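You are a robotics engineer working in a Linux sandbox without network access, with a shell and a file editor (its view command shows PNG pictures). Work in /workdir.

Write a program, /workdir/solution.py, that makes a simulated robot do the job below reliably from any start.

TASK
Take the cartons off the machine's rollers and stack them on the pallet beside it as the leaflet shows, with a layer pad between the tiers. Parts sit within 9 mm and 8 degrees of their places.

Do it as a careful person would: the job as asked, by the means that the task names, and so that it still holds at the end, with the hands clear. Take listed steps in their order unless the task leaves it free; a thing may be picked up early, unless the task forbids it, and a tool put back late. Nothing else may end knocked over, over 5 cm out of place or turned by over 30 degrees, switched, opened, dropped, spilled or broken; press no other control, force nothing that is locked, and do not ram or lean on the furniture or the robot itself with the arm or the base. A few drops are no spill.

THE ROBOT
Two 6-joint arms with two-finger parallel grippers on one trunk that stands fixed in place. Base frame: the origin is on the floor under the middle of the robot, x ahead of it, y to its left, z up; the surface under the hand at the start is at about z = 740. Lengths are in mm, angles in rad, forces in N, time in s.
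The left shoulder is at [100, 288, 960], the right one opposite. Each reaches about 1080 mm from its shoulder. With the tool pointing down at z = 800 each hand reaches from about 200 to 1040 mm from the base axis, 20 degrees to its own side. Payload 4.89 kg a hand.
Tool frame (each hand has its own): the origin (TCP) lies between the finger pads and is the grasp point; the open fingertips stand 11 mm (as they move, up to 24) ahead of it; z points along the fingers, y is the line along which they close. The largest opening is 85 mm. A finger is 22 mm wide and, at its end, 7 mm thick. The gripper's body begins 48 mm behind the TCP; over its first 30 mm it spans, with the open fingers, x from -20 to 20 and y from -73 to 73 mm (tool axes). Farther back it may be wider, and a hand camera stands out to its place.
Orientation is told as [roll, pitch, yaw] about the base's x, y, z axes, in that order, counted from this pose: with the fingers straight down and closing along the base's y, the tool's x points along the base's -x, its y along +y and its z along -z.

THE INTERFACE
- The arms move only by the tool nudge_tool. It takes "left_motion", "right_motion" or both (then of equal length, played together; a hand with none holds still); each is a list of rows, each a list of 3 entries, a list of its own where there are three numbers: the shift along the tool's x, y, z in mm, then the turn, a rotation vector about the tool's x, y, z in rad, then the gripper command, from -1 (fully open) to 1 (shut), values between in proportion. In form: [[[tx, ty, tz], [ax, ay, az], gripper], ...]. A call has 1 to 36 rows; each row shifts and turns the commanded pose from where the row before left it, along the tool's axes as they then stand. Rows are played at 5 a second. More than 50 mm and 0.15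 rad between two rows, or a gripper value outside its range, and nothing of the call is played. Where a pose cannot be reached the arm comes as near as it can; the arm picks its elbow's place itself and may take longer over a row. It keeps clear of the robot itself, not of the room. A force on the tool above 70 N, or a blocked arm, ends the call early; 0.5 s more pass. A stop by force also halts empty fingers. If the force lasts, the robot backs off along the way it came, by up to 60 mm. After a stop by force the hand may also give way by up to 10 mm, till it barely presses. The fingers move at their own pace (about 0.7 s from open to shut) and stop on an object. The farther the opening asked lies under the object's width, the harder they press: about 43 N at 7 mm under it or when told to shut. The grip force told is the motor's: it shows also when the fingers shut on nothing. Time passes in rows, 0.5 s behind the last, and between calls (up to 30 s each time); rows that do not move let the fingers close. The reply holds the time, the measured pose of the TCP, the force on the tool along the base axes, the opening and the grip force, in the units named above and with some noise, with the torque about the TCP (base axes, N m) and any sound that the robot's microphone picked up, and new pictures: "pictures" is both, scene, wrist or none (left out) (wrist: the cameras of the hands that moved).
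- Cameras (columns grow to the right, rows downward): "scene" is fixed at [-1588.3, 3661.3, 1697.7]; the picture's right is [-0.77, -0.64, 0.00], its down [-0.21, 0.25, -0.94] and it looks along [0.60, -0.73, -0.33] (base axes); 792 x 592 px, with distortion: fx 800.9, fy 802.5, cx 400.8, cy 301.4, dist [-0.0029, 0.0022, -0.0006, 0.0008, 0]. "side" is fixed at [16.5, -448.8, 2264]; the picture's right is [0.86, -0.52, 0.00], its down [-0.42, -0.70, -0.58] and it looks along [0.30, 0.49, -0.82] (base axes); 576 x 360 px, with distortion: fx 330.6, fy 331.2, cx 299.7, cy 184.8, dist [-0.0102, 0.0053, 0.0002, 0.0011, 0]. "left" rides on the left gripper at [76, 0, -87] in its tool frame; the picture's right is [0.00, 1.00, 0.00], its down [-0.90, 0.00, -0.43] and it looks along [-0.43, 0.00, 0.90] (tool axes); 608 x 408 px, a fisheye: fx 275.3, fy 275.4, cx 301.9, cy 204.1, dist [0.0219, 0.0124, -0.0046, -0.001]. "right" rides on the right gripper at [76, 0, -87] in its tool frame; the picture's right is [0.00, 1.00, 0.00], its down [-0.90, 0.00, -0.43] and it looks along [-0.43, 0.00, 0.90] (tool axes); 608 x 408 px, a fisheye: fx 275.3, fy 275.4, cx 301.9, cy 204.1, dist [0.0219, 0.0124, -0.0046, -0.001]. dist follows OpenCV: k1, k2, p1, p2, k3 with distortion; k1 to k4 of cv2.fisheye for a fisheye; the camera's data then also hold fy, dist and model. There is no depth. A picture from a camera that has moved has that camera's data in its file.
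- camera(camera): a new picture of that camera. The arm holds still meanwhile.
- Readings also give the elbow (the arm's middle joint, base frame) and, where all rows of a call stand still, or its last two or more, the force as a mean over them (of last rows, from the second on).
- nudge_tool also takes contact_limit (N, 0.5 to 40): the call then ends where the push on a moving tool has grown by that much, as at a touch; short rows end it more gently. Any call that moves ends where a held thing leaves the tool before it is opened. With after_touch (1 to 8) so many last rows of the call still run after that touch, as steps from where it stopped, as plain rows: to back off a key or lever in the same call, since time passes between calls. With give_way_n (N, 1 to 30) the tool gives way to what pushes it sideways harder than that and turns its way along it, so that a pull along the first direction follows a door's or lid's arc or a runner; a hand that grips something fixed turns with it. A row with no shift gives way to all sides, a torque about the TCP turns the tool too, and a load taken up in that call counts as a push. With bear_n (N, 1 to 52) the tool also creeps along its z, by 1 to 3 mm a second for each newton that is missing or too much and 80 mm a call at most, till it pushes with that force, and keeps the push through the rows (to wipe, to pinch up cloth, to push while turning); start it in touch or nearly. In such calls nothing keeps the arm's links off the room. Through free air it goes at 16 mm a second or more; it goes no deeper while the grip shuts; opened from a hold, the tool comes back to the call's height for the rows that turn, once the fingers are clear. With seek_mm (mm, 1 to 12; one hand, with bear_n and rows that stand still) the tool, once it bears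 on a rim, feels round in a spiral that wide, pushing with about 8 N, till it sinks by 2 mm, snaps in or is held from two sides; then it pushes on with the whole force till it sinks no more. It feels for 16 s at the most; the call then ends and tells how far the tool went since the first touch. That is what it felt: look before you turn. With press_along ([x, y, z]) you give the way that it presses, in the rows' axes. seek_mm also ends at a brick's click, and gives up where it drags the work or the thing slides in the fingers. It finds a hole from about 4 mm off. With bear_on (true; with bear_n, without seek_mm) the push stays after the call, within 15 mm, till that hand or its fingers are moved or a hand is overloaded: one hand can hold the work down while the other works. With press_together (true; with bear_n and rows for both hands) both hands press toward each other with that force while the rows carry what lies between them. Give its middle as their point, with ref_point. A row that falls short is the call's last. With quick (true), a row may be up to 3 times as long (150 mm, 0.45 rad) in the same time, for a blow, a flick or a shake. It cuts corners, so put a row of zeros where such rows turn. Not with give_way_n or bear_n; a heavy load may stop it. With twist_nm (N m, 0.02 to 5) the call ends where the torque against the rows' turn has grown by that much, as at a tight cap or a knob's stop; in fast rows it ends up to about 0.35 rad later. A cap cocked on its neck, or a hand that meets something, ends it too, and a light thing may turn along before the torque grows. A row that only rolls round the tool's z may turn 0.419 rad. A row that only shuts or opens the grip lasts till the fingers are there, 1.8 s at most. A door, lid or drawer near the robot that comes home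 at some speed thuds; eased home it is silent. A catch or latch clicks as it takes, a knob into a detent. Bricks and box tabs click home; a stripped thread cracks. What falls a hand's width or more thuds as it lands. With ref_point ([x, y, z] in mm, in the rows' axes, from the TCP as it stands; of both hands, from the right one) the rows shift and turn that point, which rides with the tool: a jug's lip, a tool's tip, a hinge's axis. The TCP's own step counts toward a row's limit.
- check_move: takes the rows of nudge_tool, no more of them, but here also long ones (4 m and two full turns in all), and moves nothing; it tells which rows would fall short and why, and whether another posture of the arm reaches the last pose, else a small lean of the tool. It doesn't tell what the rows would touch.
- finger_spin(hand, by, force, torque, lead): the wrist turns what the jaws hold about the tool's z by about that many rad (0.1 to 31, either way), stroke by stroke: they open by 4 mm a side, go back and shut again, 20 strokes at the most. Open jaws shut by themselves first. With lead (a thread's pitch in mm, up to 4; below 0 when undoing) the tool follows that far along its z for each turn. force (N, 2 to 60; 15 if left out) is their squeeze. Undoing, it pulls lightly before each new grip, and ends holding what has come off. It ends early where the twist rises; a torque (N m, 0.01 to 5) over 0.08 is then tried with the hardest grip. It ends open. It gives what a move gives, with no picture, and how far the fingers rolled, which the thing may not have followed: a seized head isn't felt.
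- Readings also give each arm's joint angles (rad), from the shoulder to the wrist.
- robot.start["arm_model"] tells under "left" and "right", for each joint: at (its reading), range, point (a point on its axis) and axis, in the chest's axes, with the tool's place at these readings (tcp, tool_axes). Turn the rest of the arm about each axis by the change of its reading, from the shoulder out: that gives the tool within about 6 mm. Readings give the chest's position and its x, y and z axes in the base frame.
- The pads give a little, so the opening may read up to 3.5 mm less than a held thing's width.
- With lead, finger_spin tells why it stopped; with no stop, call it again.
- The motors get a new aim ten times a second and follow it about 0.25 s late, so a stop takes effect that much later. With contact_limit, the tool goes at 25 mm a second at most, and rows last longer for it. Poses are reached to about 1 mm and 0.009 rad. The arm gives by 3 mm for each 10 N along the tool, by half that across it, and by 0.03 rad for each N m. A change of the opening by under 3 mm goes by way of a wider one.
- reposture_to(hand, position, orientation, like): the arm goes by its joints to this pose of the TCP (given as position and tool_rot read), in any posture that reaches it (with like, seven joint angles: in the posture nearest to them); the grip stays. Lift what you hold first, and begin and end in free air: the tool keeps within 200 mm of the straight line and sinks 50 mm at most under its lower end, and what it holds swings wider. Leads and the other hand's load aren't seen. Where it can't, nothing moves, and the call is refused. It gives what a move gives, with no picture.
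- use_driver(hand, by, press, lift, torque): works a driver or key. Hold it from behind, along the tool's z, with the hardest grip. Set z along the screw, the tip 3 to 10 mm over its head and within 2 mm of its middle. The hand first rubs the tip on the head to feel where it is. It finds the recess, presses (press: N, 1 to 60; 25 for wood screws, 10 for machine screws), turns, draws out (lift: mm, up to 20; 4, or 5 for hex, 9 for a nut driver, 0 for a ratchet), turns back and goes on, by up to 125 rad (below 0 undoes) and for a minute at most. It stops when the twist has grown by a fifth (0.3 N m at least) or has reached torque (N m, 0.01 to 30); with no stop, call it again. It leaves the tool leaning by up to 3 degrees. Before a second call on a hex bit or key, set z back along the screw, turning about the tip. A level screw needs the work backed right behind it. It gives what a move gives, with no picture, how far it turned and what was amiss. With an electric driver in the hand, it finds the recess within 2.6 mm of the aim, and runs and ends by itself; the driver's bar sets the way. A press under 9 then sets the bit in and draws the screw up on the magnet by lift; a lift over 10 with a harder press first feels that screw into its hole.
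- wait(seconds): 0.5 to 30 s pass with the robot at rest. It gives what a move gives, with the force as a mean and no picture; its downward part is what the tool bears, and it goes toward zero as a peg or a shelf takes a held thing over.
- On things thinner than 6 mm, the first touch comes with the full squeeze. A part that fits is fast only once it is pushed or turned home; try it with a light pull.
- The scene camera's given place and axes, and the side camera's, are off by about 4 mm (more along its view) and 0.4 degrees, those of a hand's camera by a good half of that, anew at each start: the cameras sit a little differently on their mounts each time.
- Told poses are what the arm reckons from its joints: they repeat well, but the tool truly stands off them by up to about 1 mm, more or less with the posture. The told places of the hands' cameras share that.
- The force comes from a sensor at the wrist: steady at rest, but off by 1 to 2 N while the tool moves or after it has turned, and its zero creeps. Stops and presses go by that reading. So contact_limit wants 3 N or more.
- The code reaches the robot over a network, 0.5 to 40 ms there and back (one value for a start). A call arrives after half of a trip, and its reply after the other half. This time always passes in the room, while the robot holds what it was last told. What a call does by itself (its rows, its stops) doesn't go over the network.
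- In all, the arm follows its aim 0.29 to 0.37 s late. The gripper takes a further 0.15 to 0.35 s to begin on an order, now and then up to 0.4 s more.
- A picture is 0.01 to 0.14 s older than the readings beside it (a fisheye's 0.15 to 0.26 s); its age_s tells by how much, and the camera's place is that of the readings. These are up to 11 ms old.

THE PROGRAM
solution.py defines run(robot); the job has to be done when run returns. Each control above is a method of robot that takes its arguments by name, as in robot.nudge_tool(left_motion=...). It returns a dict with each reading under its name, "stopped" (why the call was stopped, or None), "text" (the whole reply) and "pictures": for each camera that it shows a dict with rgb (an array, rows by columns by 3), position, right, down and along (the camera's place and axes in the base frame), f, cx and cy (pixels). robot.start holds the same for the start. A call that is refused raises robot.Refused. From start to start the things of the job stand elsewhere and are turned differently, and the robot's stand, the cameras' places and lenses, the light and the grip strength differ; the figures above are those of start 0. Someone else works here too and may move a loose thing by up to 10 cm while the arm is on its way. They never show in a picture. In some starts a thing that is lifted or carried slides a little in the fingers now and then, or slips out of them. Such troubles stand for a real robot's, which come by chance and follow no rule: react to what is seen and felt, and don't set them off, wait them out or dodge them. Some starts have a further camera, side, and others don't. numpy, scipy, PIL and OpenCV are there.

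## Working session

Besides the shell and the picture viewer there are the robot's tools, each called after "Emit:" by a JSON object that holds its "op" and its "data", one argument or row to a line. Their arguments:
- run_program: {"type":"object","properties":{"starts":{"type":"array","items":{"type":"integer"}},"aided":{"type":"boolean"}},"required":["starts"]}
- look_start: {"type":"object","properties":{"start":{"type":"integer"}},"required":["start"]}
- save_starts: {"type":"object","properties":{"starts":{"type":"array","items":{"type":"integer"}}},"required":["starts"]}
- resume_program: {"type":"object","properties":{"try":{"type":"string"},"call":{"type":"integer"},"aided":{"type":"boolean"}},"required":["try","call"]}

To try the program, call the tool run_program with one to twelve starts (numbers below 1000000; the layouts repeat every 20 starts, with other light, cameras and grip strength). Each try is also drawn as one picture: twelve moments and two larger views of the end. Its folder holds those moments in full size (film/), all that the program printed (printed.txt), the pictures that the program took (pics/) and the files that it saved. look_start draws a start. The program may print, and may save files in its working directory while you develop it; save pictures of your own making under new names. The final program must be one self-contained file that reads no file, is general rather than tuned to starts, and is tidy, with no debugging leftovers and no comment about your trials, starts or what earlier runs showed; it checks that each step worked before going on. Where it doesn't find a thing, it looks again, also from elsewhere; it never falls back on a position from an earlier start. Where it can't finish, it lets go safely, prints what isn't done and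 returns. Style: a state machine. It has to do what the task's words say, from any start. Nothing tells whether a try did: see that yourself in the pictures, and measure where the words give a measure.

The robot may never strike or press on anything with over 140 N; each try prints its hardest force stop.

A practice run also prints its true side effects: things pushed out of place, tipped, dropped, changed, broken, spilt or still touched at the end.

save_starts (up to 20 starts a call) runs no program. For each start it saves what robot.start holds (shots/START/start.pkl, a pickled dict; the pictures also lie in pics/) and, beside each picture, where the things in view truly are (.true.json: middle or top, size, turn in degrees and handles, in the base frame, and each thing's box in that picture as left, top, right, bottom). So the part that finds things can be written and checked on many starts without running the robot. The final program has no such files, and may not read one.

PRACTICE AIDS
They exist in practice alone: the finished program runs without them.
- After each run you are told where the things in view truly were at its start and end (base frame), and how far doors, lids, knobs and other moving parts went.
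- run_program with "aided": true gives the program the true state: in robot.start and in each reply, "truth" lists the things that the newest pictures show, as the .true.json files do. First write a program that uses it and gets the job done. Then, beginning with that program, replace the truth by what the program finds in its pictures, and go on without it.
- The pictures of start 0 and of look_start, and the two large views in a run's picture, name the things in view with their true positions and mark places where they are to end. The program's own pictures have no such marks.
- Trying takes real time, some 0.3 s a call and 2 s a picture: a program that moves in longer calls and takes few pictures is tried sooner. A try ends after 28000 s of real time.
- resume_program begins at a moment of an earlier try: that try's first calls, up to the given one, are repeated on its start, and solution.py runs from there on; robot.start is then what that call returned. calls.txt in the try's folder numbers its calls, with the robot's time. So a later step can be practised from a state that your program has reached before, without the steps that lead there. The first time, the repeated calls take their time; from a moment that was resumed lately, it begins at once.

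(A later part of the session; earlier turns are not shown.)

Emit:
{"op": "run_program", "data": {
  "starts": [137,139,134,135],
  "aided": true
}}

```text
start 137: the program ran to its end; ended at 207 s after 130 calls; force stops 0; side effects: none; picture: runs/017_start137/film.png
truly, at the start (base frame, mm): small brown carton middle [497.0, 182.0, 816.0], turned 0.0 degrees; small brown carton middle [733.0, 182.0, 816.0], turned 1.0 degrees; small brown carton middle [615.0, 434.0, 816.0], turned 1.0 degrees; small brown carton middle [497.0, 350.0, 816.0], turned 1.0 degrees; layer pad middle [517.0, -396.0, 751.0], turned -175.0 degrees; small brown carton middle [733.0, 434.0, 816.0], turned 1.0 degrees; small brown carton middle [615.0, 350.0, 816.0], turned 1.0 degrees; small brown carton middle [497.0, 266.0, 816.0], turned 1.0 degrees; small brown carton middle [615.0, 266.0, 816.0], turned 0.0 degrees; layer pad middle [777.0, -286.0, 751.0], turned -177.0 degrees; small white carton middle [497.0, 434.0, 812.0], turned 1.0 degrees; small white carton middle [615.0, 182.0, 812.0], turned 1.0 degrees; small white carton middle [733.0, 350.0, 812.0], turned 0.0 degrees; small white carton middle [733.0, 266.0, 812.0], turned -1.0 degrees; small pallet middle [635.0, -32.0, 759.0], turned -90.0 degrees
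truly, at the end (base frame, mm): small brown carton middle [691.0, -60.0, 802.0], turned -90.0 degrees; small brown carton middle [634.0, 99.0, 764.0], turned 2.0 degrees; small brown carton middle [615.0, 434.0, 816.0], turned 1.0 degrees; small brown carton middle [497.0, 350.0, 816.0], turned 1.0 degrees; layer pad middle [517.0, -396.0, 751.0], turned -175.0 degrees; small brown carton middle [733.0, 434.0, 816.0], turned 1.0 degrees; small brown carton middle [615.0, 350.0, 816.0], turned 1.0 degrees; small brown carton middle [497.0, 266.0, 816.0], turned 1.0 degrees; small brown carton middle [615.0, 266.0, 816.0], turned 0.0 degrees; layer pad middle [777.0, -286.0, 751.0], turned -177.0 degrees; small white carton middle [497.0, 434.0, 812.0], turned 1.0 degrees; small white carton middle [634.0, 577.0, 760.0], turned 0.0 degrees; small white carton middle [733.0, 350.0, 812.0], turned 0.0 degrees; small white carton middle [733.0, 266.0, 812.0], turned -1.0 degrees
 135.0 The brown carton slipped out of the fingers.
 207.3 Not done, because no brown carton can be taken and laid: only 1 of the 12 cartons and 2 pads are in their places.

start 139: the program ran to its end; ended at 1250 s after 798 calls; force stops 0; side effects: none; picture: runs/017_start139/film.png
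truly, at the start (base frame, mm): small brown carton middle [397.0, 182.0, 816.0], turned 0.0 degrees; small brown carton middle [633.0, 182.0, 816.0], turned 1.0 degrees; small brown carton middle [515.0, 434.0, 816.0], turned 1.0 degrees; small brown carton middle [397.0, 350.0, 816.0], turned 1.0 degrees; layer pad middle [436.0, -263.0, 751.0], turned 179.0 degrees; small brown carton middle [633.0, 434.0, 816.0], turned 1.0 degrees; small brown carton middle [515.0, 350.0, 816.0], turned 1.0 degrees; small brown carton middle [397.0, 266.0, 816.0], turned 1.0 degrees; small brown carton middle [515.0, 266.0, 816.0], turned 0.0 degrees; layer pad middle [664.0, -320.0, 751.0], turned 85.0 degrees; small white carton middle [397.0, 434.0, 812.0], turned 1.0 degrees; small white carton middle [515.0, 182.0, 812.0], turned 1.0 degrees; small white carton middle [633.0, 350.0, 812.0], turned 0.0 degrees; small white carton middle [633.0, 266.0, 812.0], turned -1.0 degrees; small pallet middle [535.0, -32.0, 759.0], turned -90.0 degrees
truly, at the end (base frame, mm): small brown carton middle [591.0, -61.0, 802.0], turned -90.0 degrees; small brown carton middle [509.0, -89.0, 802.0], turned 0.0 degrees; small brown carton middle [478.0, -62.0, 853.0], turned -90.0 degrees; small brown carton middle [563.0, 25.0, 802.0], turned 1.0 degrees; layer pad middle [535.0, -31.0, 837.0], turned -179.0 degrees; small brown carton middle [555.0, 101.0, 773.0], turned 1.0 degrees; small brown carton middle [563.0, -89.0, 853.0], turned 0.0 degrees; small brown carton middle [455.0, 578.0, 764.0], turned -179.0 degrees; small brown carton middle [477.0, -7.0, 802.0], turned -90.0 degrees; layer pad middle [664.0, -320.0, 751.0], turned 85.0 degrees; small white carton middle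 [397.0, 434.0, 812.0], turned 1.0 degrees; small white carton middle [515.0, 182.0, 812.0], turned 1.0 degrees; small white carton middle [633.0, 350.0, 812.0], turned 0.0 degrees; small white carton middle [633.0, 266.0, 812.0], turned -1.0 degrees
 168.2 The brown carton slipped out of the fingers.
 285.9 The brown carton has slid in the fingers.
 291.9 The brown carton touched 4 mm early.
 342.8 The fingers did not close on the brown carton.
 382.1 The fingers did not close on the brown carton.
 420.7 The fingers did not close on the brown carton.
 459.3 The fingers did not close on the brown carton.
 498.6 The fingers did not close on the brown carton.
 537.5 The fingers did not close on the brown carton.
 576.5 The fingers did not close on the brown carton.
 616.2 The fingers did not close on the brown carton.
 786.0 The fingers touched something on the way to the brown carton.
 842.1 The brown carton has slid in the fingers.
 909.6 The brown carton slipped out of the fingers.
1242.2 Not done, because a brown carton was not found: only 7 of the 12 cartons and 2 pads are in their places.

start 134: the program ran to its end; ended at 547 s after 353 calls; force stops 0; side effects: none; picture: runs/017_start134/film.png
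truly, at the start (base frame, mm): small brown carton middle [597.0, 182.0, 816.0], turned 0.0 degrees; small brown carton middle [833.0, 182.0, 816.0], turned 1.0 degrees; small brown carton middle [715.0, 434.0, 816.0], turned 1.0 degrees; small brown carton middle [597.0, 350.0, 816.0], turned 1.0 degrees; layer pad middle [626.0, -329.0, 751.0], turned -89.0 degrees; small brown carton middle [833.0, 434.0, 816.0], turned 1.0 degrees; small brown carton middle [715.0, 350.0, 816.0], turned 1.0 degrees; small brown carton middle [597.0, 266.0, 816.0], turned 1.0 degrees; small brown carton middle [715.0, 266.0, 816.0], turned 0.0 degrees; layer pad middle [836.0, -261.0, 751.0], turned 163.0 degrees; small white carton middle [597.0, 434.0, 812.0], turned 1.0 degrees; small white carton middle [715.0, 182.0, 812.0], turned 1.0 degrees; small white carton middle [833.0, 350.0, 812.0], turned 0.0 degrees; small white carton middle [833.0, 266.0, 812.0], turned -1.0 degrees; small pallet middle [735.0, -32.0, 759.0], turned -90.0 degrees
truly, at the end (base frame, mm): small brown carton middle [793.0, -60.0, 802.0], turned -92.0 degrees; small brown carton middle [709.0, -90.0, 802.0], turned 0.0 degrees; small brown carton middle [715.0, 434.0, 816.0], turned 1.0 degrees; small brown carton middle [597.0, 350.0, 816.0], turned 1.0 degrees; layer pad middle [626.0, -329.0, 751.0], turned -89.0 degrees; small brown carton middle [833.0, 434.0, 816.0], turned 1.0 degrees; small brown carton middle [715.0, 350.0, 816.0], turned 1.0 degrees; small brown carton middle [678.0, -6.0, 802.0], turned -90.0 degrees; small brown carton middle [756.0, -31.0, 846.0], turned -2.0 degrees; layer pad middle [836.0, -261.0, 751.0], turned 163.0 degrees; small white carton middle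 [597.0, 434.0, 812.0], turned 1.0 degrees; small white carton middle [715.0, 182.0, 812.0], turned 1.0 degrees; small white carton middle [833.0, 350.0, 812.0], turned 0.0 degrees; small white carton middle [833.0, 266.0, 812.0], turned -1.0 degrees
 199.6 The brown carton slipped out of the fingers.
 538.1 Not done, because a brown carton was not found: only 2 of the 12 cartons and 2 pads are in their places.

start 135: the program ran to its end; ended at 829 s after 445 calls; force stops 0; side effects: none; picture: runs/017_start135/film.png
truly, at the start (base frame, mm): small brown carton middle [497.0, 82.0, 816.0], turned 0.0 degrees; small brown carton middle [733.0, 82.0, 816.0], turned 1.0 degrees; small brown carton middle [615.0, 334.0, 816.0], turned 1.0 degrees; small brown carton middle [497.0, 250.0, 816.0], turned 1.0 degrees; layer pad middle [524.0, -452.0, 751.0], turned -99.0 degrees; small brown carton middle [733.0, 334.0, 816.0], turned 1.0 degrees; small brown carton middle [615.0, 250.0, 816.0], turned 1.0 degrees; small brown carton middle [497.0, 166.0, 816.0], turned 1.0 degrees; small brown carton middle [615.0, 166.0, 816.0], turned 0.0 degrees; layer pad middle [726.0, -387.0, 751.0], turned -88.0 degrees; small white carton middle [497.0, 334.0, 812.0], turned 1.0 degrees; small white carton middle [615.0, 82.0, 812.0], turned 1.0 degrees; small white carton middle [733.0, 250.0, 812.0], turned 0.0 degrees; small white carton middle [733.0, 166.0, 812.0], turned -1.0 degrees; small pallet middle [635.0, -132.0, 759.0], turned -90.0 degrees; leaflet middle [953.0, -299.0, 873.0], turned -83.0 degrees
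truly, at the end (base frame, mm): small brown carton middle [616.0, 2.0, 765.0], turned 5.0 degrees; small brown carton middle [733.0, 82.0, 816.0], turned 1.0 degrees; small brown carton middle [615.0, 334.0, 816.0], turned 1.0 degrees; small brown carton middle [497.0, 250.0, 816.0], turned 1.0 degrees; layer pad middle [524.0, -452.0, 751.0], turned -99.0 degrees; small brown carton middle [733.0, 334.0, 816.0], turned 1.0 degrees; small brown carton middle [615.0, 250.0, 816.0], turned 1.0 degrees; small brown carton middle [497.0, 166.0, 816.0], turned 1.0 degrees; small brown carton middle [615.0, 166.0, 816.0], turned 0.0 degrees; layer pad middle [726.0, -387.0, 751.0], turned -88.0 degrees; small white carton middle [497.0, 334.0, 812.0], turned 1.0 degrees; small white carton middle [615.0, 82.0, 812.0], turned 1.0 degrees; small white carton middle [733.0, 250.0, 812.0], turned 0.0 degrees; small white carton middle [733.0, 166.0, 812.0], turned -1.0 degrees
 102.9 The brown carton slipped out of the fingers.
 823.7 Not done, because it took too many attempts: only 0 of the 12 cartons and 2 pads are in their places.
```

```bash
cd /workdir && cat src/b_hand.py src/c_vision.py | tail -n +1 | sed -n 1,520p
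```

```text
# ---------------------------------------------------------------- the robot's build

FINGERS_DOWN = pose(turn=(0, np.pi, 0))
OPEN = 85.0


def tip_length(opening):
    """How far the fingertips stand ahead of the TCP."""
    return np.sqrt(57.5 ** 2 - (37 - (OPEN - opening) / 2) ** 2) - 33


def gripper_blocks(opening):
    """The fingers, their links and the palm, in the tool frame."""
    y, tip = opening / 2, tip_length(opening)
    blocks = [Box((-30, -40, -95), (30, 40, -63))]
    for s in (-1, 1):
        blocks += [Box((-11, s * y, tip - 6), (11, s * (y + 7), tip)),
                   Box((-11, s * y, tip - 38), (11, s * (y + 12), tip - 6)),
                   Box((-13, s * (y + 3), tip - 55), (13, s * (y + 30), tip - 42))]
        for width, (y0, z0), (y1, z1) in ((19, (13, -77), (y + 7, tip - 44)),
                                          (13, (63, -84), (y + 25, tip - 50))):
            frame = pose((0, s * y0, z0), (-s * np.arctan2(y1 - y0, z1 - z0), 0, 0))
            blocks.append(Box((-width, -7, -5), (width, 7, np.hypot(y1 - y0, z1 - z0) + 5), frame))
    return blocks


def hand_points(opening):
    """Points all over the hand, with its camera and the wrist, in the tool frame."""
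    behind = [Box((-20, -opening / 2 - 31, -78), (20, opening / 2 + 31, -48)),
              Box((-56, -20, -123), (-35, 20, -85)), Box((40, -20, -122), (104, 20, -80))]
    angle, z = grid(np.linspace(0, 2 * np.pi, 12, endpoint=False), np.arange(-240, -80, 22)).T
    return np.concatenate([block.skin(8 if block.half[0] < 12 else 16)
                           for block in gripper_blocks(opening) + behind]
                          + [np.stack([42 * np.cos(angle), 42 * np.sin(angle), z], -1)])


def stance(tool):
    """A tool pose as x, y, z, two leans and the yaw. Paths that are straight in these never wind up the wrist."""
    upright = tool @ FINGERS_DOWN
    quaternion = Rotation.from_matrix(upright[:3, :3]).as_quat()
    yaw = wrap(2 * np.arctan2(quaternion[2], quaternion[3]))
    return np.r_[place(tool), turn_between(level(0, 0, 0, yaw), upright)[:2], yaw]


def tool_pose(stances):
    x, y, z, roll, pitch, yaw = np.moveaxis(np.asarray(stances, float), -1, 0)
    return level(x, y, z, yaw) @ pose(turn=np.stack([roll, pitch, 0 * yaw], -1)) @ FINGERS_DOWN


def lean_of(tools):
    return np.pi - tilt_of(tools)


def posture(side, tools):
    """Whether the arm (side 1: left, -1: right) reaches these tool poses, and where its wrist joints then are."""
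    base = np.array([60.0, 420.0 * side, 960.0])
    wrist = place(tools) - 242 * tools[..., :3, 2] - base
    radius = np.maximum(np.hypot(wrist[..., 0], wrist[..., 1]), 135)
    heading = np.arctan2(wrist[..., 1], wrist[..., 0]) + side * np.arcsin(134 / radius)
    normal = np.stack([-np.sin(heading), np.cos(heading), 0 * heading], -1)
    link = np.cross(tools[..., :3, 2], normal)
    link /= np.maximum(np.linalg.norm(link, axis=-1, keepdims=True), 1e-6)
    forearm = wrist - 100 * link + 134 * side * normal
    span = np.linalg.norm(forearm, axis=-1)
    unwound = ((link * tools[..., :3, 0]).sum(-1) < np.cos(0.3)) & (np.abs(yaw_of(tools)) < 2.7)
    off_trunk = np.linalg.norm((wrist + base)[..., :2], axis=-1) > 260
    joints = np.stack([wrist, wrist - 100 * link, forearm], -2) + base
    return (span > 150) & (span < 803) & unwound & off_trunk, joints


def approach_of(tools):
    """The steepest way down along which the open fingers slide past what lies between them."""
    closing = tools[..., :3, 1]
    way = closing * closing[..., 2:] - UP
    return way / np.linalg.norm(way, axis=-1, keepdims=True)


def backed_off(tool, length):
    return shifted(tool, -np.multiply.outer(length, approach_of(tool)))


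# ---------------------------------------------------------------- seeing

FAR = 5000.0


class View:
    """One picture of a hand camera, with the place that it was taken from."""

    def __init__(self, picture, tool, opening, mount, wood):
        self.told = pose(picture['position'])
        self.told[:3, :3] = np.transpose([picture['right'], picture['down'], picture['along']])
        self.frame, self.tool, self.wood = self.told @ mount, tool, wood
        self.focal = np.array([picture['f'], picture['fy']], np.float32)
        self.centre = np.array([picture['cx'], picture['cy']], np.float32)
        self.lens = [float(k) for k in picture['dist'][:4]]
        self.rgb = np.asarray(picture['rgb'], np.float32)
        self.cache = {}

        # The way that every second pixel looks, and how far it sees before it meets the gripper.
        rows, columns = self.rgb.shape[:2]
        flat = (np.stack(np.meshgrid(np.arange(0, columns, 2), np.arange(0, rows, 2)), -1) + 0.5
                - self.centre) / self.focal
        radius = np.maximum(np.linalg.norm(flat, axis=-1), 1e-6)
        angle = radius / self.stretch(radius / self.stretch(radius))
        rays = np.dstack([flat * (np.sin(angle) / radius)[..., None], np.cos(angle)])
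        self.rays = (rays @ self.frame[:3, :3].T).astype(np.float32)
        gripper = self.depth([block.moved(tool) for block in gripper_blocks(opening)])
        gripper = np.where(radius < 1.12, np.minimum(gripper, FAR), 0).astype(np.float32)
        self.sight = cv2.erode(gripper, np.ones((5, 5)), borderValue=0)
        self.clear = self.sight == FAR
        self.cache.clear()

    def stretch(self, angle):
        square, k = angle * angle, self.lens
        return 1 + square * (k[0] + square * (k[1] + square * (k[2] + square * k[3])))

    def pixels(self, points):
        """Pixels of points that are given in the camera's frame."""
        radius = np.maximum(np.hypot(points[..., 0], points[..., 1]), 1e-6)
        angle = np.minimum(np.arctan2(radius, points[..., 2]), 1.4)
        return points[..., :2] * (angle * self.stretch(angle) / radius)[..., None] * self.focal + self.centre

    def cached(self, key, make):
        if key not in self.cache:
            self.cache[key] = make()
        return self.cache[key]

    def depth(self, blocks):
        """Distance to the nearest of these blocks for every second pixel."""
        result = np.full(self.rays.shape[:2], np.inf, np.float32)
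        for block in blocks:
            np.minimum(result, self.cached(block.key, lambda: block.hit(place(self.frame), self.rays)), result)
        return result

    def blurred(self, sigma):
        """The logarithm of the colours, so that contrasts don't depend on the exposure."""
        return self.cached(sigma, lambda: cv2.GaussianBlur(np.log(self.rgb + 30), (0, 0), sigma))

    def texture(self):
        """Near 0 on plain surfaces, near 1 on print, rollers and edges."""
        def make():
            detail = np.abs(self.blurred(0.8) - self.blurred(2.2)).max(-1)
            return np.clip((cv2.GaussianBlur(detail, (0, 0), 1.5) - 0.008) / 0.03, 0, 1)
        return self.cached('texture', make)

    def likeness(self, shape):
        """From -1 to 1: how well each pixel's colour suits this kind of part."""
        def blue():
            red, green, blue = np.moveaxis(self.blurred(2.2), -1, 0)
            return np.clip((blue - (red + green) / 2 - 0.2) / 0.12, -1, 1)

        def bright():
            grey = self.blurred(0.8).mean(-1)
            grey = cv2.morphologyEx(grey, cv2.MORPH_CLOSE, np.ones((3, 3)))
            grey = cv2.morphologyEx(grey, cv2.MORPH_OPEN, np.ones((7, 7)))
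            light = np.percentile(grey[::2, ::2][self.clear], 96)
            return np.clip((cv2.GaussianBlur(grey, (0, 0), 2) - light + 0.5) / 0.25, -1, 1)
        return self.cached('blue', blue) if shape is PAD else self.cached('bright', bright)


def sample(image, pixels, method=cv2.INTER_LINEAR):
    """The image's values at any array of pixels."""
    flat = np.asarray(pixels, np.float32).reshape(-1, 2)
    padded = np.zeros((len(flat) // 1024 + 1, 1024, 2), np.float32)
    padded.reshape(-1, 2)[:len(flat)] = flat
    values = cv2.remap(image, padded, None, method)
    return values.reshape((-1,) + image.shape[2:])[:len(flat)].reshape(pixels.shape[:-1] + image.shape[2:])


class Evidence:
    """What one view says about poses of a shape, where the given blocks are known to stand."""

    def __init__(self, view, shape, blocks=(), bright_blocks=()):
        self.view, self.shape = view, shape
        depth = np.minimum(view.depth(blocks), FAR)
        self.sight = np.minimum(cv2.erode(depth, np.ones((3, 3))) + 8, view.sight + 2)
        self.explained = (view.depth(bright_blocks) <= depth).astype(np.uint8)

    def ignore(self, shape, frame):
        """Leave out the pixels on the lines of a known thing, so that they aren't taken for another's."""
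        pixels, seen, _ = self.project(self.local(frame[None]), *shape.samples())
        for line, visible in zip(pixels.reshape(-1, 4, 2), seen.reshape(-1, 4)):
            if visible.any():
                margin = 0.2 * (line[-1] - line[0])
                ends = np.rint(4 * (np.array([line[0] - margin, line[-1] + margin]) - 0.5)).astype(int)
                cv2.line(self.sight, ends[0].tolist(), ends[1].tolist(), 0, 2, shift=3)

    def project(self, local, points, normals):
        """Pixels of points of the shape, and whether they face the camera with nothing before them."""
        seen = apply(local.astype(np.float32), points.astype(np.float32))
        length = np.sqrt(np.einsum('...k,...k', seen, seen))
        pixels = self.view.pixels(seen)
        eye = -np.einsum('nij,ni->nj', local[:, :3, :3], place(local))
        facing = np.max([eye @ n.T - (points * n).sum(-1) for n in normals], 0) > 0.12 * length
        return pixels, facing & (length < sample(self.sight, pixels / 2 - 0.25, cv2.INTER_NEAREST)), length

    def lines(self, local, blur):
        """How clearly each line shows (0 to 1), and its weight (0 where it is hidden)."""
        shape = self.shape
        pixels, seen, length = self.project(local, *shape.samples())
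        seen = seen.reshape(len(local), -1, 4)
        used = seen.sum(-1) > np.where(shape.kind == SEAM_END, 3, 1)
        pixels, seen = pixels.reshape(seen.shape + (2,))[used], seen[used].astype(np.float32)
        along = pixels[:, -1] - pixels[:, 0]
        span = np.hypot(along[:, 0], along[:, 1]) + 1e-6
        across = np.stack([-along[:, 1], along[:, 0]], -1) / span[:, None]
        wanted = shape.softness * max(blur * self.view.focal[0] / length.mean(), 1.1)
        step = min((1.1, 1.6, 2.4, 3.6, 5.4), key=lambda s: abs(np.log(s / wanted)))
        kind = np.broadcast_to(shape.kind, used.shape)[used]
        dark = kind != EDGE
        offsets = np.where(dark[:, None], (-2, 0, 2, 4), (-3, -1, 1, 3)).astype(np.float32) * step
        spots = pixels.swapaxes(0, 1)[:, None] + offsets.T[..., None] * across
        colours = sample(self.view.blurred(round(0.6 * step, 1)), spots)
        shares = seen / seen.sum(1, keepdims=True)
        shares[kind == SEAM_END] = (0.5, 0.5, -0.5, -0.5)
        profile = (colours * shares.T[:, None, :, None]).sum(0)
        rise = np.diff(profile, axis=0) @ shape.tint
        size = np.sqrt(np.einsum('...k,...k', rise, rise))
        edge = size[1] / (size.sum(0) + 0.04)
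        down, up = -rise[0].sum(-1), rise[1].sum(-1)
        ridge = np.maximum(np.minimum(down, up), 0) / (np.maximum(np.abs(down), np.abs(up)) + 0.12 / step)
        clarity, weight = np.zeros((2,) + used.shape)
        clarity[used] = np.where(dark, ridge, edge)
        weight[used] = np.minimum(span / 12, 1) * seen.mean(1)
        return clarity, weight * shape.weight

    def spots(self, local):
        """Sums over the visible spots: how well their colour suits, and how well their texture does."""
        shape = self.shape
        pixels, seen, _ = self.project(local, shape.spot_points, [shape.spot_normals])
        likeness = self.view.likeness(shape)
        colour = sample(likeness, pixels)
        known = sample(self.explained, pixels / 2, cv2.INTER_NEAREST) > 0
        colour = np.where(known, np.minimum(colour, 0), colour)
        lit = (self.view.frame[2, :3] @ local[:, :3, :3]) @ shape.spot_normals.T > 0.4
        colour = np.where(lit, colour, 0.3 * colour + 0.1)
        texture = sample(self.view.texture(), pixels)
        texture = np.where(shape.printed, texture - 0.6, 0.15 - texture)
        return (seen * colour).sum(1), (seen * texture).sum(1)

    def warmth(self, frame):
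        """Red less blue at the plain spots that are in sight, compared with the pallet's wood."""
        shape = self.shape
        pixels, seen, _ = self.project(self.local(frame[None]), shape.spot_points, [shape.spot_normals])
        red, _, blue = sample(self.view.blurred(1.0), pixels[0][seen[0] & ~shape.printed]).T
        return red - blue - self.view.wood

    def local(self, poses):
        return inverse(self.view.frame) @ poses

    def score(self, poses, blur):
        local = self.local(poses)
        clarity, weight = self.lines(local, blur)
        colour, texture = self.spots(local)
        return ((clarity - 0.25) * weight).sum(1) + 0.1 * colour + 0.25 * texture


def optimise(score, starts, spread, blurs, tries=80):
    """Climb from each row of parameters in starts to a peak of score(parameters, blur).

    It is the cross-entropy method: one round for each blur, each drawn round the best of the last.
    """
    means = np.array(starts, float)
    count, size = means.shape
    covariance = np.tile(np.eye(size), (count, 1, 1))
    ranks = np.log(tries // 6 + 1) - np.log(np.arange(1, tries // 6 + 1))
    ranks /= ranks.sum()
    for blur in blurs:
        steps = RNG.standard_normal((count, tries, size)) @ np.linalg.cholesky(covariance).swapaxes(1, 2)
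        steps[:, 0] = 0
        scores = score((means[:, None] + steps * spread).reshape(-1, size), blur).reshape(count, tries)
        best = np.take_along_axis(steps, np.argsort(-scores, 1)[:, :len(ranks), None], 1)
        means += ranks @ best * spread
        covariance = 0.25 * covariance + 0.6 * np.einsum('k,nki,nkj->nij', ranks, best, best)
    return means, score(means, blurs[-1])


def distinct(poses, scores, count, symmetry, apart):
    """Indices of the best poses, no two of them nearly the same."""
    chosen, left = [], np.argsort(-scores)
    while len(left) and len(chosen) < count:
        chosen.append(left[0])
        left = left[mismatch(poses[left], poses[left[0]], symmetry, 60) > apart]
    return np.array(chosen, int)


def mismatch(poses, other, symmetry, lever):
    """The distance between poses of a part, with their turn counted at that lever."""
    twins = other @ level(0, 0, 0, np.arange(0, 2 * np.pi - 0.1, symmetry))
    trace = np.einsum('...ij,tij->...t', poses[..., :3, :3], twins[:, :3, :3]).max(-1)
    return np.hypot(distance(poses, other), lever * np.arccos(np.clip((trace - 1) / 2, -1, 1)))


class Fit:
    """Fits a shape to some views. The penalty, a function of poses, speaks for what is possible."""

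    ROUGH, FINE, FINEST = (3.5, 3.5, 2.5, 2.0), (2.0, 1.5, 1.2, 1.0, 0.8), (0.8, 0.8, 0.6, 0.6)
    SPREAD = np.array([3, 3, 3, 0.06, 0.06, 0.05])

    def __init__(self, shape, evidence, penalty=None):
        self.shape, self.evidence, self.penalty = shape, evidence, penalty or (lambda poses: 0.0)
        self.pivot = None       # the frame in which poses are varied; else base axes at the part's middle

    def score(self, poses, blur):
        return np.concatenate([sum(e.score(some, blur) for e in self.evidence) - self.penalty(some)
                               for some in np.array_split(poses, len(poses) // 1500 + 1)])

    def colour(self, poses):
        return np.concatenate([sum(sum(e.spots(e.local(some))) for e in self.evidence)
                               for some in np.array_split(poses, len(poses) // 4000 + 1)])

    def clarity(self, frame):
        """How clearly the lines show on average at this pose, and how much of them is in sight."""
        lines = [e.lines(e.local(frame[None]), 1.0) for e in self.evidence]
        weight = sum(w.sum() for _, w in lines)
        return sum((c * w).sum() for c, w in lines) / max(weight, 1e-6), weight

    def warmth(self, frame):
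        values = np.concatenate([e.warmth(frame) for e in self.evidence])
        return np.median(values) if len(values) else 0.0

    def varied(self, poses, steps):
        pivot = pose(place(poses)) if self.pivot is None else self.pivot
        return pivot @ pose(steps[:, :3], steps[:, 3:]) @ inverse(pivot) @ poses

    def climb(self, poses, spread, blurs):
        """Each pose led to the peak next to it, the best first, and their scores."""
        def score(steps, blur):
            return self.score(self.varied(np.repeat(poses, len(steps) // len(poses), 0), steps), blur)
        steps, scores = optimise(score, np.zeros((len(poses), 6)), spread, blurs, 16 * np.count_nonzero(spread))
        order = np.argsort(-scores)
        return self.varied(poses, steps)[order], scores[order]

    def refine(self, poses, free):
        poses, _ = self.climb(poses, 0.4 * self.SPREAD * free, self.FINE)
        # Most lines run along a part and say nothing about that way, so it is searched step by step.
        slid = poses[:, None] @ level(np.arange(-16, 17), 0, 0)
        steps = self.score(slid.reshape(-1, 4, 4), 0.8).reshape(len(poses), -1).argmax(1)
        return self.climb(slid[np.arange(len(poses)), steps], 0.15 * self.SPREAD * free, self.FINEST)

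    def polish(self, poses, free):
        """The best of the poses, after new starts from round the best one have had their chance."""
        for _ in range(2):
            refined, _ = self.refine(poses, free)
            poses = np.r_[refined, poses[:1]]
            best = poses[np.argmax(self.score(poses, self.FINEST[-1]))]
            steps = RNG.normal(0, self.SPREAD * free * (0.6, 0.3, 0.3, 1, 1.5, 1), (4, 6))
            poses = np.r_[[best], self.varied(best, steps)]
        return best

    def best(self, guesses, free, rough=8, fine=2, apart=9.0):
        """The best poses near the guesses, best first, and their scores.

        free tells how far each of the three shifts and three turns may vary.
        """
        symmetry = self.shape.symmetry
        if len(guesses) > 150 * rough:
            guesses = guesses[np.argsort(-self.colour(guesses))[:150 * rough]]
        poses = guesses[distinct(guesses, self.score(guesses, 3.5), rough, symmetry, apart)]
        poses, scores = self.climb(poses, self.SPREAD * free, self.ROUGH)
        return self.refine(poses[distinct(poses, scores, fine, symmetry, 0.6 * apart)], free)


FLAT, ANY = (1, 1, 0, 0, 0, 1), (1, 1, 1, 1, 1, 1)


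def find_pallet(views):
    """The pallet's pose on the table before the robot, or None."""
    fit = Fit(PALLET, [Evidence(view, PALLET) for view in views])
    x, y, yaw = grid(np.arange(400, 900, 7), np.arange(-350, 300, 7), np.arange(-0.3, 0.31, 0.05)).T
    best = fit.best(level(x, y, PALLET_Z - PALLET.half[2], yaw), FLAT, 20, 4)[0][0]
    clarity, weight = fit.clarity(best)
    return best if clarity > 0.3 and weight > 30 else None


def calibrate(views, pallet):
    """How a hand camera sits off its told place, and the pallet's pose, from views of the pallet."""
    evidence = [Evidence(view, PALLET) for view in views]
    spread = np.array([2.5, 2.5, 3.5, 0.004, 0.004, 0.004, 3, 3, 0.006])

    def unpack(v):
        return pose(v[:, :3], v[:, 3:6]), pallet @ level(v[:, 6], v[:, 7], 0, v[:, 8])

    def score(values, blur):
        mounts, pallets = unpack(values)
        lines = [e.lines(inverse(e.view.told @ mounts) @ pallets, blur) for e in evidence]
        seen = sum((c * w).sum(1) / np.maximum(w.sum(1), 1) for c, w in lines)
        return 100 * seen - 0.1 * ((values[:, :6] / spread[:6]) ** 2).sum(1)

    blurs = np.repeat((3.0, 2.0, 1.2, 0.8), (3, 3, 4, 10))
    values, _ = optimise(score, np.zeros((1, 9)), spread, blurs, 300)
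    return [frames[0] for frames in unpack(values)]
```

```bash
cd /workdir && cat src/d_world.py src/e_arm.py
```

```text
# ---------------------------------------------------------------- what is known of the room

# The leaflet's first tier: x, y from the pallet's middle and yaw, in the order of laying.
PINWHEEL = np.array([(57, -27, np.pi / 2), (-27, -57, 0), (-57, 27, np.pi / 2), (27, 57, 0)])
MIRRORED = PINWHEEL * (-1, 1, 1)
CENTRED = np.zeros((1, 3))
LAYERS = ((BROWN, PINWHEEL), (PAD, CENTRED), (BROWN, MIRRORED), (PAD, CENTRED), (WHITE, PINWHEEL))
NEEDED = {BROWN: 8, WHITE: 4, PAD: 2}
WELL_PLACED = 4.5       # a part further from its place than this, at its ends, is laid again
TOLERABLE = 7.0
SEEN = 0.40             # the least clarity of a part's lines at which it counts as seen
FOUND = 2.0             # the least score for each view at which a search counts as successful


def carton_of(warmth):
    """Brown card looks a little warmer than the pallet's wood, white card much colder."""
    return WHITE if warmth < -0.04 else BROWN


class Part:
    def __init__(self, shape, frame):
        self.shape, self.frame = shape, frame
        self.lost = False
        self.layings = self.misses = 0

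    def blocks(self):
        return [block.moved(self.frame) for block in self.shape.blocks]

    def error(self, slot):
        return mismatch(self.frame, slot, self.shape.symmetry, 55)

    def flat(self):
        return tilt_of(self.frame) < 0.06


class Relief:
    """The heights of some blocks seen from above, widened (or narrowed) by a margin."""

    CORNER, CELL, SIZE = np.array([150.0, -850.0]), 2.0, (520, 850)

    def __init__(self, blocks, margin=0):
        self.heights = np.zeros(self.SIZE, np.float32)
        for block in blocks:
            corners = block.skin(1e4)
            (x0, y0), (x1, y1) = self.cells(corners.min(0)), self.cells(corners.max(0)) + 1
            points = grid(np.arange(x0, x1), np.arange(y0, y1), (0,)) * self.CELL + (*self.CORNER, 2000)
            top = 2000 - block.hit(points, -UP[None]).reshape(x1 - x0, y1 - y0)
            self.heights[x0:x1, y0:y1] = np.maximum(self.heights[x0:x1, y0:y1], top)
        disc = cv2.getStructuringElement(cv2.MORPH_ELLIPSE, (1 + 2 * int(abs(margin) / self.CELL),) * 2)
        self.heights = (cv2.dilate if margin > 0 else cv2.erode)(self.heights, disc)

    def cells(self, points):
        return np.clip(np.rint((points[..., :2] - self.CORNER) / self.CELL).astype(int), 0, np.array(self.SIZE) - 1)

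    def rise(self, frames, points):
        """How far each frame must rise for its points to rest on the relief."""
        points = apply(frames, points)
        cells = self.cells(points)
        return (self.heights[cells[..., 0], cells[..., 1]] - points[..., 2]).max(-1)

    def rest(self, frames, points):
        rise = np.concatenate([self.rise(some, points) for some in np.array_split(frames, len(frames) // 5000 + 1)])
        return shifted(frames, rise[:, None] * UP)


def clearance(points, blocks):
    """The least distance between the blocks and the points (of each row of points)."""
    low, high = points.reshape(-1, 3).min(0), points.reshape(-1, 3).max(0)
    result = np.full(points.shape[:-2], 60.0)
    for block in blocks:
        extent = np.abs(block.frame[:3, :3]) @ block.half + 60
        if np.all(place(block.frame) + extent > low) and np.all(place(block.frame) - extent < high):
            result = np.minimum(result, block.gap(points).min(-1))
    return result


class World:
    """The station, which is placed by its pallet, and the parts that were found in it."""

    def __init__(self, pallet):
        self.origin = level(pallet[0, 3], pallet[1, 3], 0, yaw_of(pallet))
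        self.pallet, self.parts = Part(PALLET, pallet), []

        def block(x0, x1, y0, y1, top):
            return Box((x0, y0, 600), (x1, y1, top), self.origin)
        table, pallet = block(-238, 600, -575, 720, TABLE_Z), block(-100, 100, -100, 100, PALLET_Z)
        guides = [block(x * 70, x * reach, y * 70, y * 106, top)
                  for x, y in grid((-1, 1), (-1, 1)) for reach, top in ((106, 768), (123, 745))]
        bed = [block(-201, 195, 163, 517, ROLLERS_Z), block(-202, -195, 163, 517, 804),
               block(-201, 195, 163, 170, 796), block(-201, 195, 510, 517, 796)]
        machine = block(185, 520, 148, 532, 930)
        self.easel = [block(205, 260, -575, 40, 850), block(260, 520, -575, 40, 1010)]
        self.fixed = [table, pallet, machine] + bed + guides
        self.fixed_bright = [pallet, machine] + guides + self.easel

        self.layers, z = [], PALLET_Z
        for shape, pattern in LAYERS:
            x, y, yaw = pattern.T
            self.layers.append((shape, self.origin @ level(x, y, z + shape.half[2], yaw)))
            z += 2 * shape.half[2]

    def at(self, x, y, z):
        """A point given from the pallet's middle, in the base frame."""
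        return apply(self.origin, np.array([[x, y, z]], float))[0]

    def local(self, frame):
        return place(inverse(self.origin) @ frame)

    def others(self, but=None):
        return [part for part in self.parts if part is not but and not part.lost]

    def blocks(self, but=None):
        return self.fixed + [block for part in self.others(but) for block in part.blocks()]

    def obstacles(self, but=None):
        """What the hand must keep off: all that is known, and the room in which the leaflet's easel stands."""
        return self.blocks(but) + self.easel

    def sits_in(self, part, slot):
        """Whether the part may stay as it lies. One that is built on, or was often laid, is allowed more."""
        error = part.error(slot)
        return error < WELL_PLACED or (error < TOLERABLE and (part.layings > 2 or self.burdened(part)))

    def progress(self):
        """The lowest unfinished layer's shape and free slots, and the parts that are in their places."""
        settled = []
        for shape, slots in self.layers:
            free = []
            for slot in slots:
                found = [part for part in self.others() if part.shape is shape and self.sits_in(part, slot)]
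                settled += found
                if not found:
                    free.append(slot)
            if free:
                return shape, free, settled
        return None, [], settled

    def over_pallet(self, part):
        points = apply(inverse(self.origin) @ part.frame, part.shape.hull)
        return np.abs(points[:, :2]).max(1).min() < 108 and points[:, 2].max() > PALLET_Z

    def stray(self, part):
        """Whether a part that is not in the stack lies where it is in the way, or would be hard to take later."""
        by_pallet = part.shape is not PAD and np.abs(self.local(part.frame)[:2]).max() < 175
        return by_pallet or self.over_pallet(part) or not part.flat() or part.frame[2, 3] > 835

    def burdened(self, part):
        """Whether another part lies on this one."""
        top = Relief(part.blocks(), -5)
        return any(other.frame[2, 3] > part.frame[2, 3] + 5 and top.rise(other.frame, other.shape.hull) > -60
                   for other in self.others(part))

    def covered(self, part):
        """Whether the part is built into the stack, with others on top of it."""
        above = [other for other in self.others(part)
                 if self.over_pallet(other) and other.flat() and other.frame[2, 3] > part.frame[2, 3] + 15]
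        return self.over_pallet(part) and (len(above) > 1 or any(other.shape is PAD for other in above))

    def fit(self, shape, views, but=None, expected=(), resting=True):
        """A fit of the shape that heeds what else stands there, and leans to any of the expected poses."""
        blocks = self.blocks(but)
        bright = self.fixed_bright + [block for part in self.others(but) if (part.shape is PAD) == (shape is PAD)
                                      for block in part.blocks()]
        points = shape.blocks[0].skin(28)

        def penalty(poses):
            gap = clearance(apply(poses, points), blocks)
            result = 0.4 * len(views) * np.maximum((np.abs(gap) if resting else -gap) - 2.5, 0)
            if len(expected):
                away = np.min([mismatch(poses, frame, shape.symmetry, 55) for frame in expected], 0)
                result += 0.4 * np.log1p((away / 5) ** 2)
            return result
        return Fit(shape, [Evidence(view, shape, blocks, bright) for view in views], penalty)

    def in_sight(self, part, views):
        return self.fit(part.shape, views, part).clarity(part.frame)[1] > 0.25 * part.shape.weight.sum()

    def follow(self, part, views):
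        """The pose at which the part is seen close to where it was, or None."""
        fit = self.fit(part.shape, views, part, [part.frame])
        x, y, yaw = RNG.normal(0, (9, 4, 0.05), (300, 3)).T * (np.arange(300) > 0)
        guesses = turned(shifted(part.frame, np.outer(x, part.frame[:3, 0]) * (1, 1, 0)
                                 + np.outer(y, np.cross(UP, part.frame[:3, 0]))), np.outer(yaw, UP))
        frame = fit.best(guesses, FLAT if part.flat() or len(views) == 1 else ANY, 3, 1)[0][0]
        return frame if fit.clarity(frame)[0] > SEEN else None

    def follow_in_hand(self, part, view, holds):
        """The pose of a held part that may have slid or swung since it sat in these holds, or None."""
        spread = np.repeat([(7, 0, 6, 0, 0.2, 0), (22, 0, 14, 0, 0.7, 0)], (400, 2000), 0)
        free = (1, 0.2, 1, 0.1, 1, 0.1)
        if part.shape is PAD:
            spread, free = spread * (0.3, 0, 0.4, 0, 0.7, 0) + (0, 0, 0, 0, 0, 0.1), (1, 0.2, 1, 0.1, 0.7, 0.7)
        expected = view.tool @ np.array(holds)
        fit = self.fit(part.shape, [view], part, expected, resting=False)
        fit.pivot = view.tool @ pose((0, 0, 10))
        guesses = fit.varied(expected[0], RNG.normal(0, spread))
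        if part.shape is not PAD:
            fit.pivot = view.tool @ pose((50, 0, -14))      # the end under the camera, which shows most sharply
        frame = fit.polish(np.r_[expected, fit.best(guesses, free, 12, 4)[0][:2]], free)
        return frame if fit.clarity(frame)[0] > SEEN else None

    def scatter(self, shape, centre, extent, count, tumbled):
        """Poses in which the shape may have come to rest within that extent of the centre."""
        x, y = (centre[:2] + RNG.uniform(-1, 1, (count, 2)) * extent).T
        poses = level(x, y, 0, RNG.uniform(-np.pi, np.pi, count))
        if tumbled:
            roll, pitch = RNG.uniform(-np.pi, np.pi, count), RNG.uniform(0, np.pi / 2, count)
            if shape is PAD:
                roll = RNG.uniform(-0.8, 0.8, count) * RNG.integers(0, 2, count)
            else:
                square = RNG.choice((0, np.pi / 2, -np.pi / 2, np.pi), count, p=(0.55, 0.17, 0.17, 0.11))
                roll = np.where(RNG.random(count) < 0.6, square, roll)
                pitch = np.where(RNG.random(count) < 0.65, pitch, RNG.choice((0, np.pi / 2), count, p=(0.75, 0.25)))
            poses = poses @ pose(turn=np.outer(pitch, (0, 1, 0))) @ pose(turn=np.outer(roll, (1, 0, 0)))
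        poses = Relief(self.blocks(), -2).rest(poses, shape.blocks[0].skin(19))
        return poses[(poses[:, 2, 3] > TABLE_Z - 5) & (poses[:, 2, 3] < 990)]

    def fresh_fit(self, shape, views):
        """A fit that leaves out the lines of the known things which might be taken for this shape's."""
        fit = self.fit(shape, views)
        for known in [self.pallet] + self.others():
            if (known.shape is PAD) == (shape is PAD):
                for evidence in fit.evidence:
                    evidence.ignore(known.shape, known.frame)
        return fit

    def search(self, shape, views, centre, extent):
        """The part of this shape, flat or tumbled, that shows best and isn't known yet, with its score; or None."""
        fit = self.fresh_fit(shape, views)
        count = int(1.2 * np.prod(extent))
        flat = fit.best(self.scatter(shape, centre, extent, count, False), FLAT, 10, 3)
        tumbled = fit.best(self.scatter(shape, centre, extent, 3 * count, True), ANY, 30, 5)
        frame, score = (found[0] for found in (tumbled if tumbled[1][0] > flat[1][0] + len(views) else flat))
        if fit.clarity(frame)[0] < SEEN or score < FOUND * len(views):
            return None
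        return (score, Part(shape, frame)) if shape is PAD or shape is carton_of(fit.warmth(frame)) else None

    def survey(self, shapes, views, centre, extent):
        """Take in the parts of these shapes that lie flat round the centre. Tells whether all are known now."""
        missing = sum(NEEDED[shape] - sum(part.shape is shape for part in self.parts) for shape in shapes)
        found = []
        for shape in shapes:
            guesses = self.scatter(shape, centre, extent, int(1.5 * np.prod(extent)), False)
            poses, scores = self.fresh_fit(shape, views).best(guesses, FLAT, 2 * missing + 8, missing + 4, 25)
            found += [(score, Part(shape, frame)) for frame, score in zip(poses, scores) if score > FOUND * len(views)]
        for _, part in sorted(found, key=lambda entry: -entry[0]):
            if part.shape is not PAD:
                shape = carton_of(self.fit(part.shape, views).warmth(part.frame))
                part = Part(shape, shifted(part.frame, (shape.half - part.shape.half) * UP))
            wanted = sum(other.shape is part.shape for other in self.parts) < NEEDED[part.shape]
            if wanted and clearance(apply(part.frame, 0.8 * part.shape.hull), self.blocks()) > -1:
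                part.frame = self.follow(part, views)
                if part.frame is not None:
                    self.parts.append(part)
                    missing -= 1
        return missing == 0


# ---------------------------------------------------------------- moving


class Dropped(Exception):
    """The held part has left the fingers."""


class Blocked(Exception):
    """The arm met something, or could not get where it was sent."""


class Arm:
    def __init__(self, robot, name):
        self.robot, self.name = robot, name
        self.side = 1 if name == 'left' else -1
        self.mount, self.wood = np.eye(4), 0.0      # the camera's offset, and how warm the pallet looks to it
        self.command = -1.0
        self.holding = False
        self.retreat = None                         # after a stop: a pose a little way back
        self.move_in(0.0)
        self.read(robot.start)

    def move_in(self, pallet_y):
        """Fix where the wall on the right of the station is, and where the arm waits."""
        self.wall = pallet_y + WALL_Y
        self.home = tool_pose([430, 560 if self.side > 0 else pallet_y - 390, 1090, 0, 0, 0])

    def covers(self, tools):
        """Whether the arm gets to these tool poses, with its forearm well off the wall."""
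        within, joints = posture(self.side, tools)
        return within & (joints[..., 1].min(-1) > self.wall + 100)

    def read(self, reply):
        turn = Rotation.from_euler('xyz', reply[self.name + '_tool_rot']).as_rotvec()
        self.tool = pose(reply[self.name + '_position'], turn) @ FINGERS_DOWN
        self.opening = float(np.clip(reply[self.name + '_opening'], 0, OPEN))

    def rows(self, poses):
        rows = []
        for a, b in zip([self.tool] + poses, poses):
            rows.append([place(inverse(a) @ b).tolist(), turn_between(a, b).tolist(), self.command])
        return rows

    def reaches(self, waypoints):
        """Ask the robot whether it could go through these poses."""
        poses, stances = [], [stance(tool) for tool in [self.tool, *waypoints]]
        for a, b in zip(stances, stances[1:]):
            poses += list(tool_pose(np.linspace(a, b, 2 + int(np.linalg.norm((b - a)[3:]) / 0.8))[1:]))
        return 'fall short' not in self.robot.check_move(**{self.name + '_motion': self.rows(poses)})['text']

    def move(self, waypoints, step=45.0, touch=None):
        """Go through the poses. With touch (N) it ends at a contact, and tells whether there was one."""
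        poses, heading = [], np.zeros(3)
        for a, b in zip([self.tool, *waypoints], waypoints):
            way = place(b) - place(a)
            if touch is None and way @ heading < 0.5 * np.linalg.norm(way) * np.linalg.norm(heading):
                poses.append(a)
            poses += list(between(a, b, step, 0.14))
            heading = way
        options = {} if touch is None else {'contact_limit': touch}
        trail = np.array([self.tool] + poses)
        for first in range(0, len(poses), 34):
            some = poses[first:first + 34]
            some = list(between(self.tool, some[0], 49, 0.149)) + some[1:]
            reply = self.robot.nudge_tool(**{self.name + '_motion': self.rows(some)}, **options)
            self.read(reply)
            stopped = reply['stopped'] or ''
            if self.holding and ('left the tool' in stopped or self.opening < 8):
                raise Dropped
            if touch is not None and 'as was asked' in stopped:
                return True
            if stopped or distance(self.tool, some[-1]) > 6 or np.linalg.norm(turn_between(self.tool, some[-1])) > 0.06:
                self.retreat = trail[max(np.argmin(distance(trail, self.tool)) - 2, 0)]
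                raise Blocked(stopped or 'the hand did not get to its aim')
        return False

    def wipe(self, waypoints, force):
        """Go through the poses while pressing straight down with that force (N)."""
        poses = [self.tool] * 4
        for goal in waypoints:
            poses += list(between(poses[-1], goal, 12, 0.1))
        reply = self.robot.nudge_tool(**{self.name + '_motion': self.rows(poses)}, bear_n=force,
                                      press_along=(-self.tool[2, :3]).tolist())
        self.read(reply)
        if reply['stopped']:
            raise Blocked(reply['stopped'])

    def swing_home(self):
        """Go home by the joints, in whatever posture gets there."""
        self.read(self.robot.reposture_to(hand=self.name, position=place(self.home).tolist(), orientation=[0, 0, 0]))

    def aim_fingers(self, opening):
        """The fingers go to this opening along with the next move."""
        self.command = float(np.clip(1 - opening / (OPEN / 2), -1, 1))

    def set_fingers(self, opening):
        self.aim_fingers(opening)
        self.read(self.robot.nudge_tool(**{self.name + '_motion': self.rows([self.tool])}))

    def look(self):
        """A picture from the hand's camera, once the arm has come to rest."""
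        self.read(self.robot.wait(seconds=0.5))
        if self.holding and self.opening < 8:
            raise Dropped
        return self.view(self.robot.camera(camera=self.name))

    def view(self, reply):
        return View(reply['pictures'][self.name], self.tool, self.opening, self.mount, self.wood)


def route(start, goals, points, relief, margin):
    """Tool poses that lead from start through the goals (stances), as low as keeps the points over the relief.

    The way rises no sooner and sinks no later than it must, and ends above the last goal.
    """
    nodes = [stance(start)]
    for goal in goals:
        way = goal - nodes[-1]
        count = int(np.ceil(max(np.linalg.norm(way[:2]) / 32, np.linalg.norm(way[3:]) / 0.13, 1)))
        nodes += list(np.linspace(nodes[-1], goal, count + 1)[1:])
    nodes = np.array(nodes)
    swept = np.linspace(nodes[:-1], nodes[1:], 5)
    least = (swept[..., 2] + relief.rise(tool_pose(swept), points)).max(0) + margin
    least = np.maximum(np.r_[nodes[0, 2], least], np.r_[least, nodes[-1, 2]])
    nodes[:, 2] = np.minimum(np.maximum.accumulate(least), np.maximum.accumulate(least[::-1])[::-1])
    return list(tool_pose(nodes))


def viewpoint(arm, target, range_, yaw, lean=0.0):
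    """A tool pose within reach from which the hand's camera has the target in the clear part of its picture."""
    tool = tool_pose([0, 0, 0, 0, -lean, yaw])
    offset = tool[:3, :3] @ (np.array([76, 0, -87]) + range_ * np.array([-0.16, 0, 0.99]))
    tool = shifted(tool, target - offset)
    home = np.array([520, 300 * arm.side, tool[2, 3]])
    tools = shifted(tool, np.outer(np.linspace(0, 1, 21), home - place(tool)))
    return tools[np.argmax(arm.covers(tools) & arm.covers(shifted(tools, 40 * UP)))]
```

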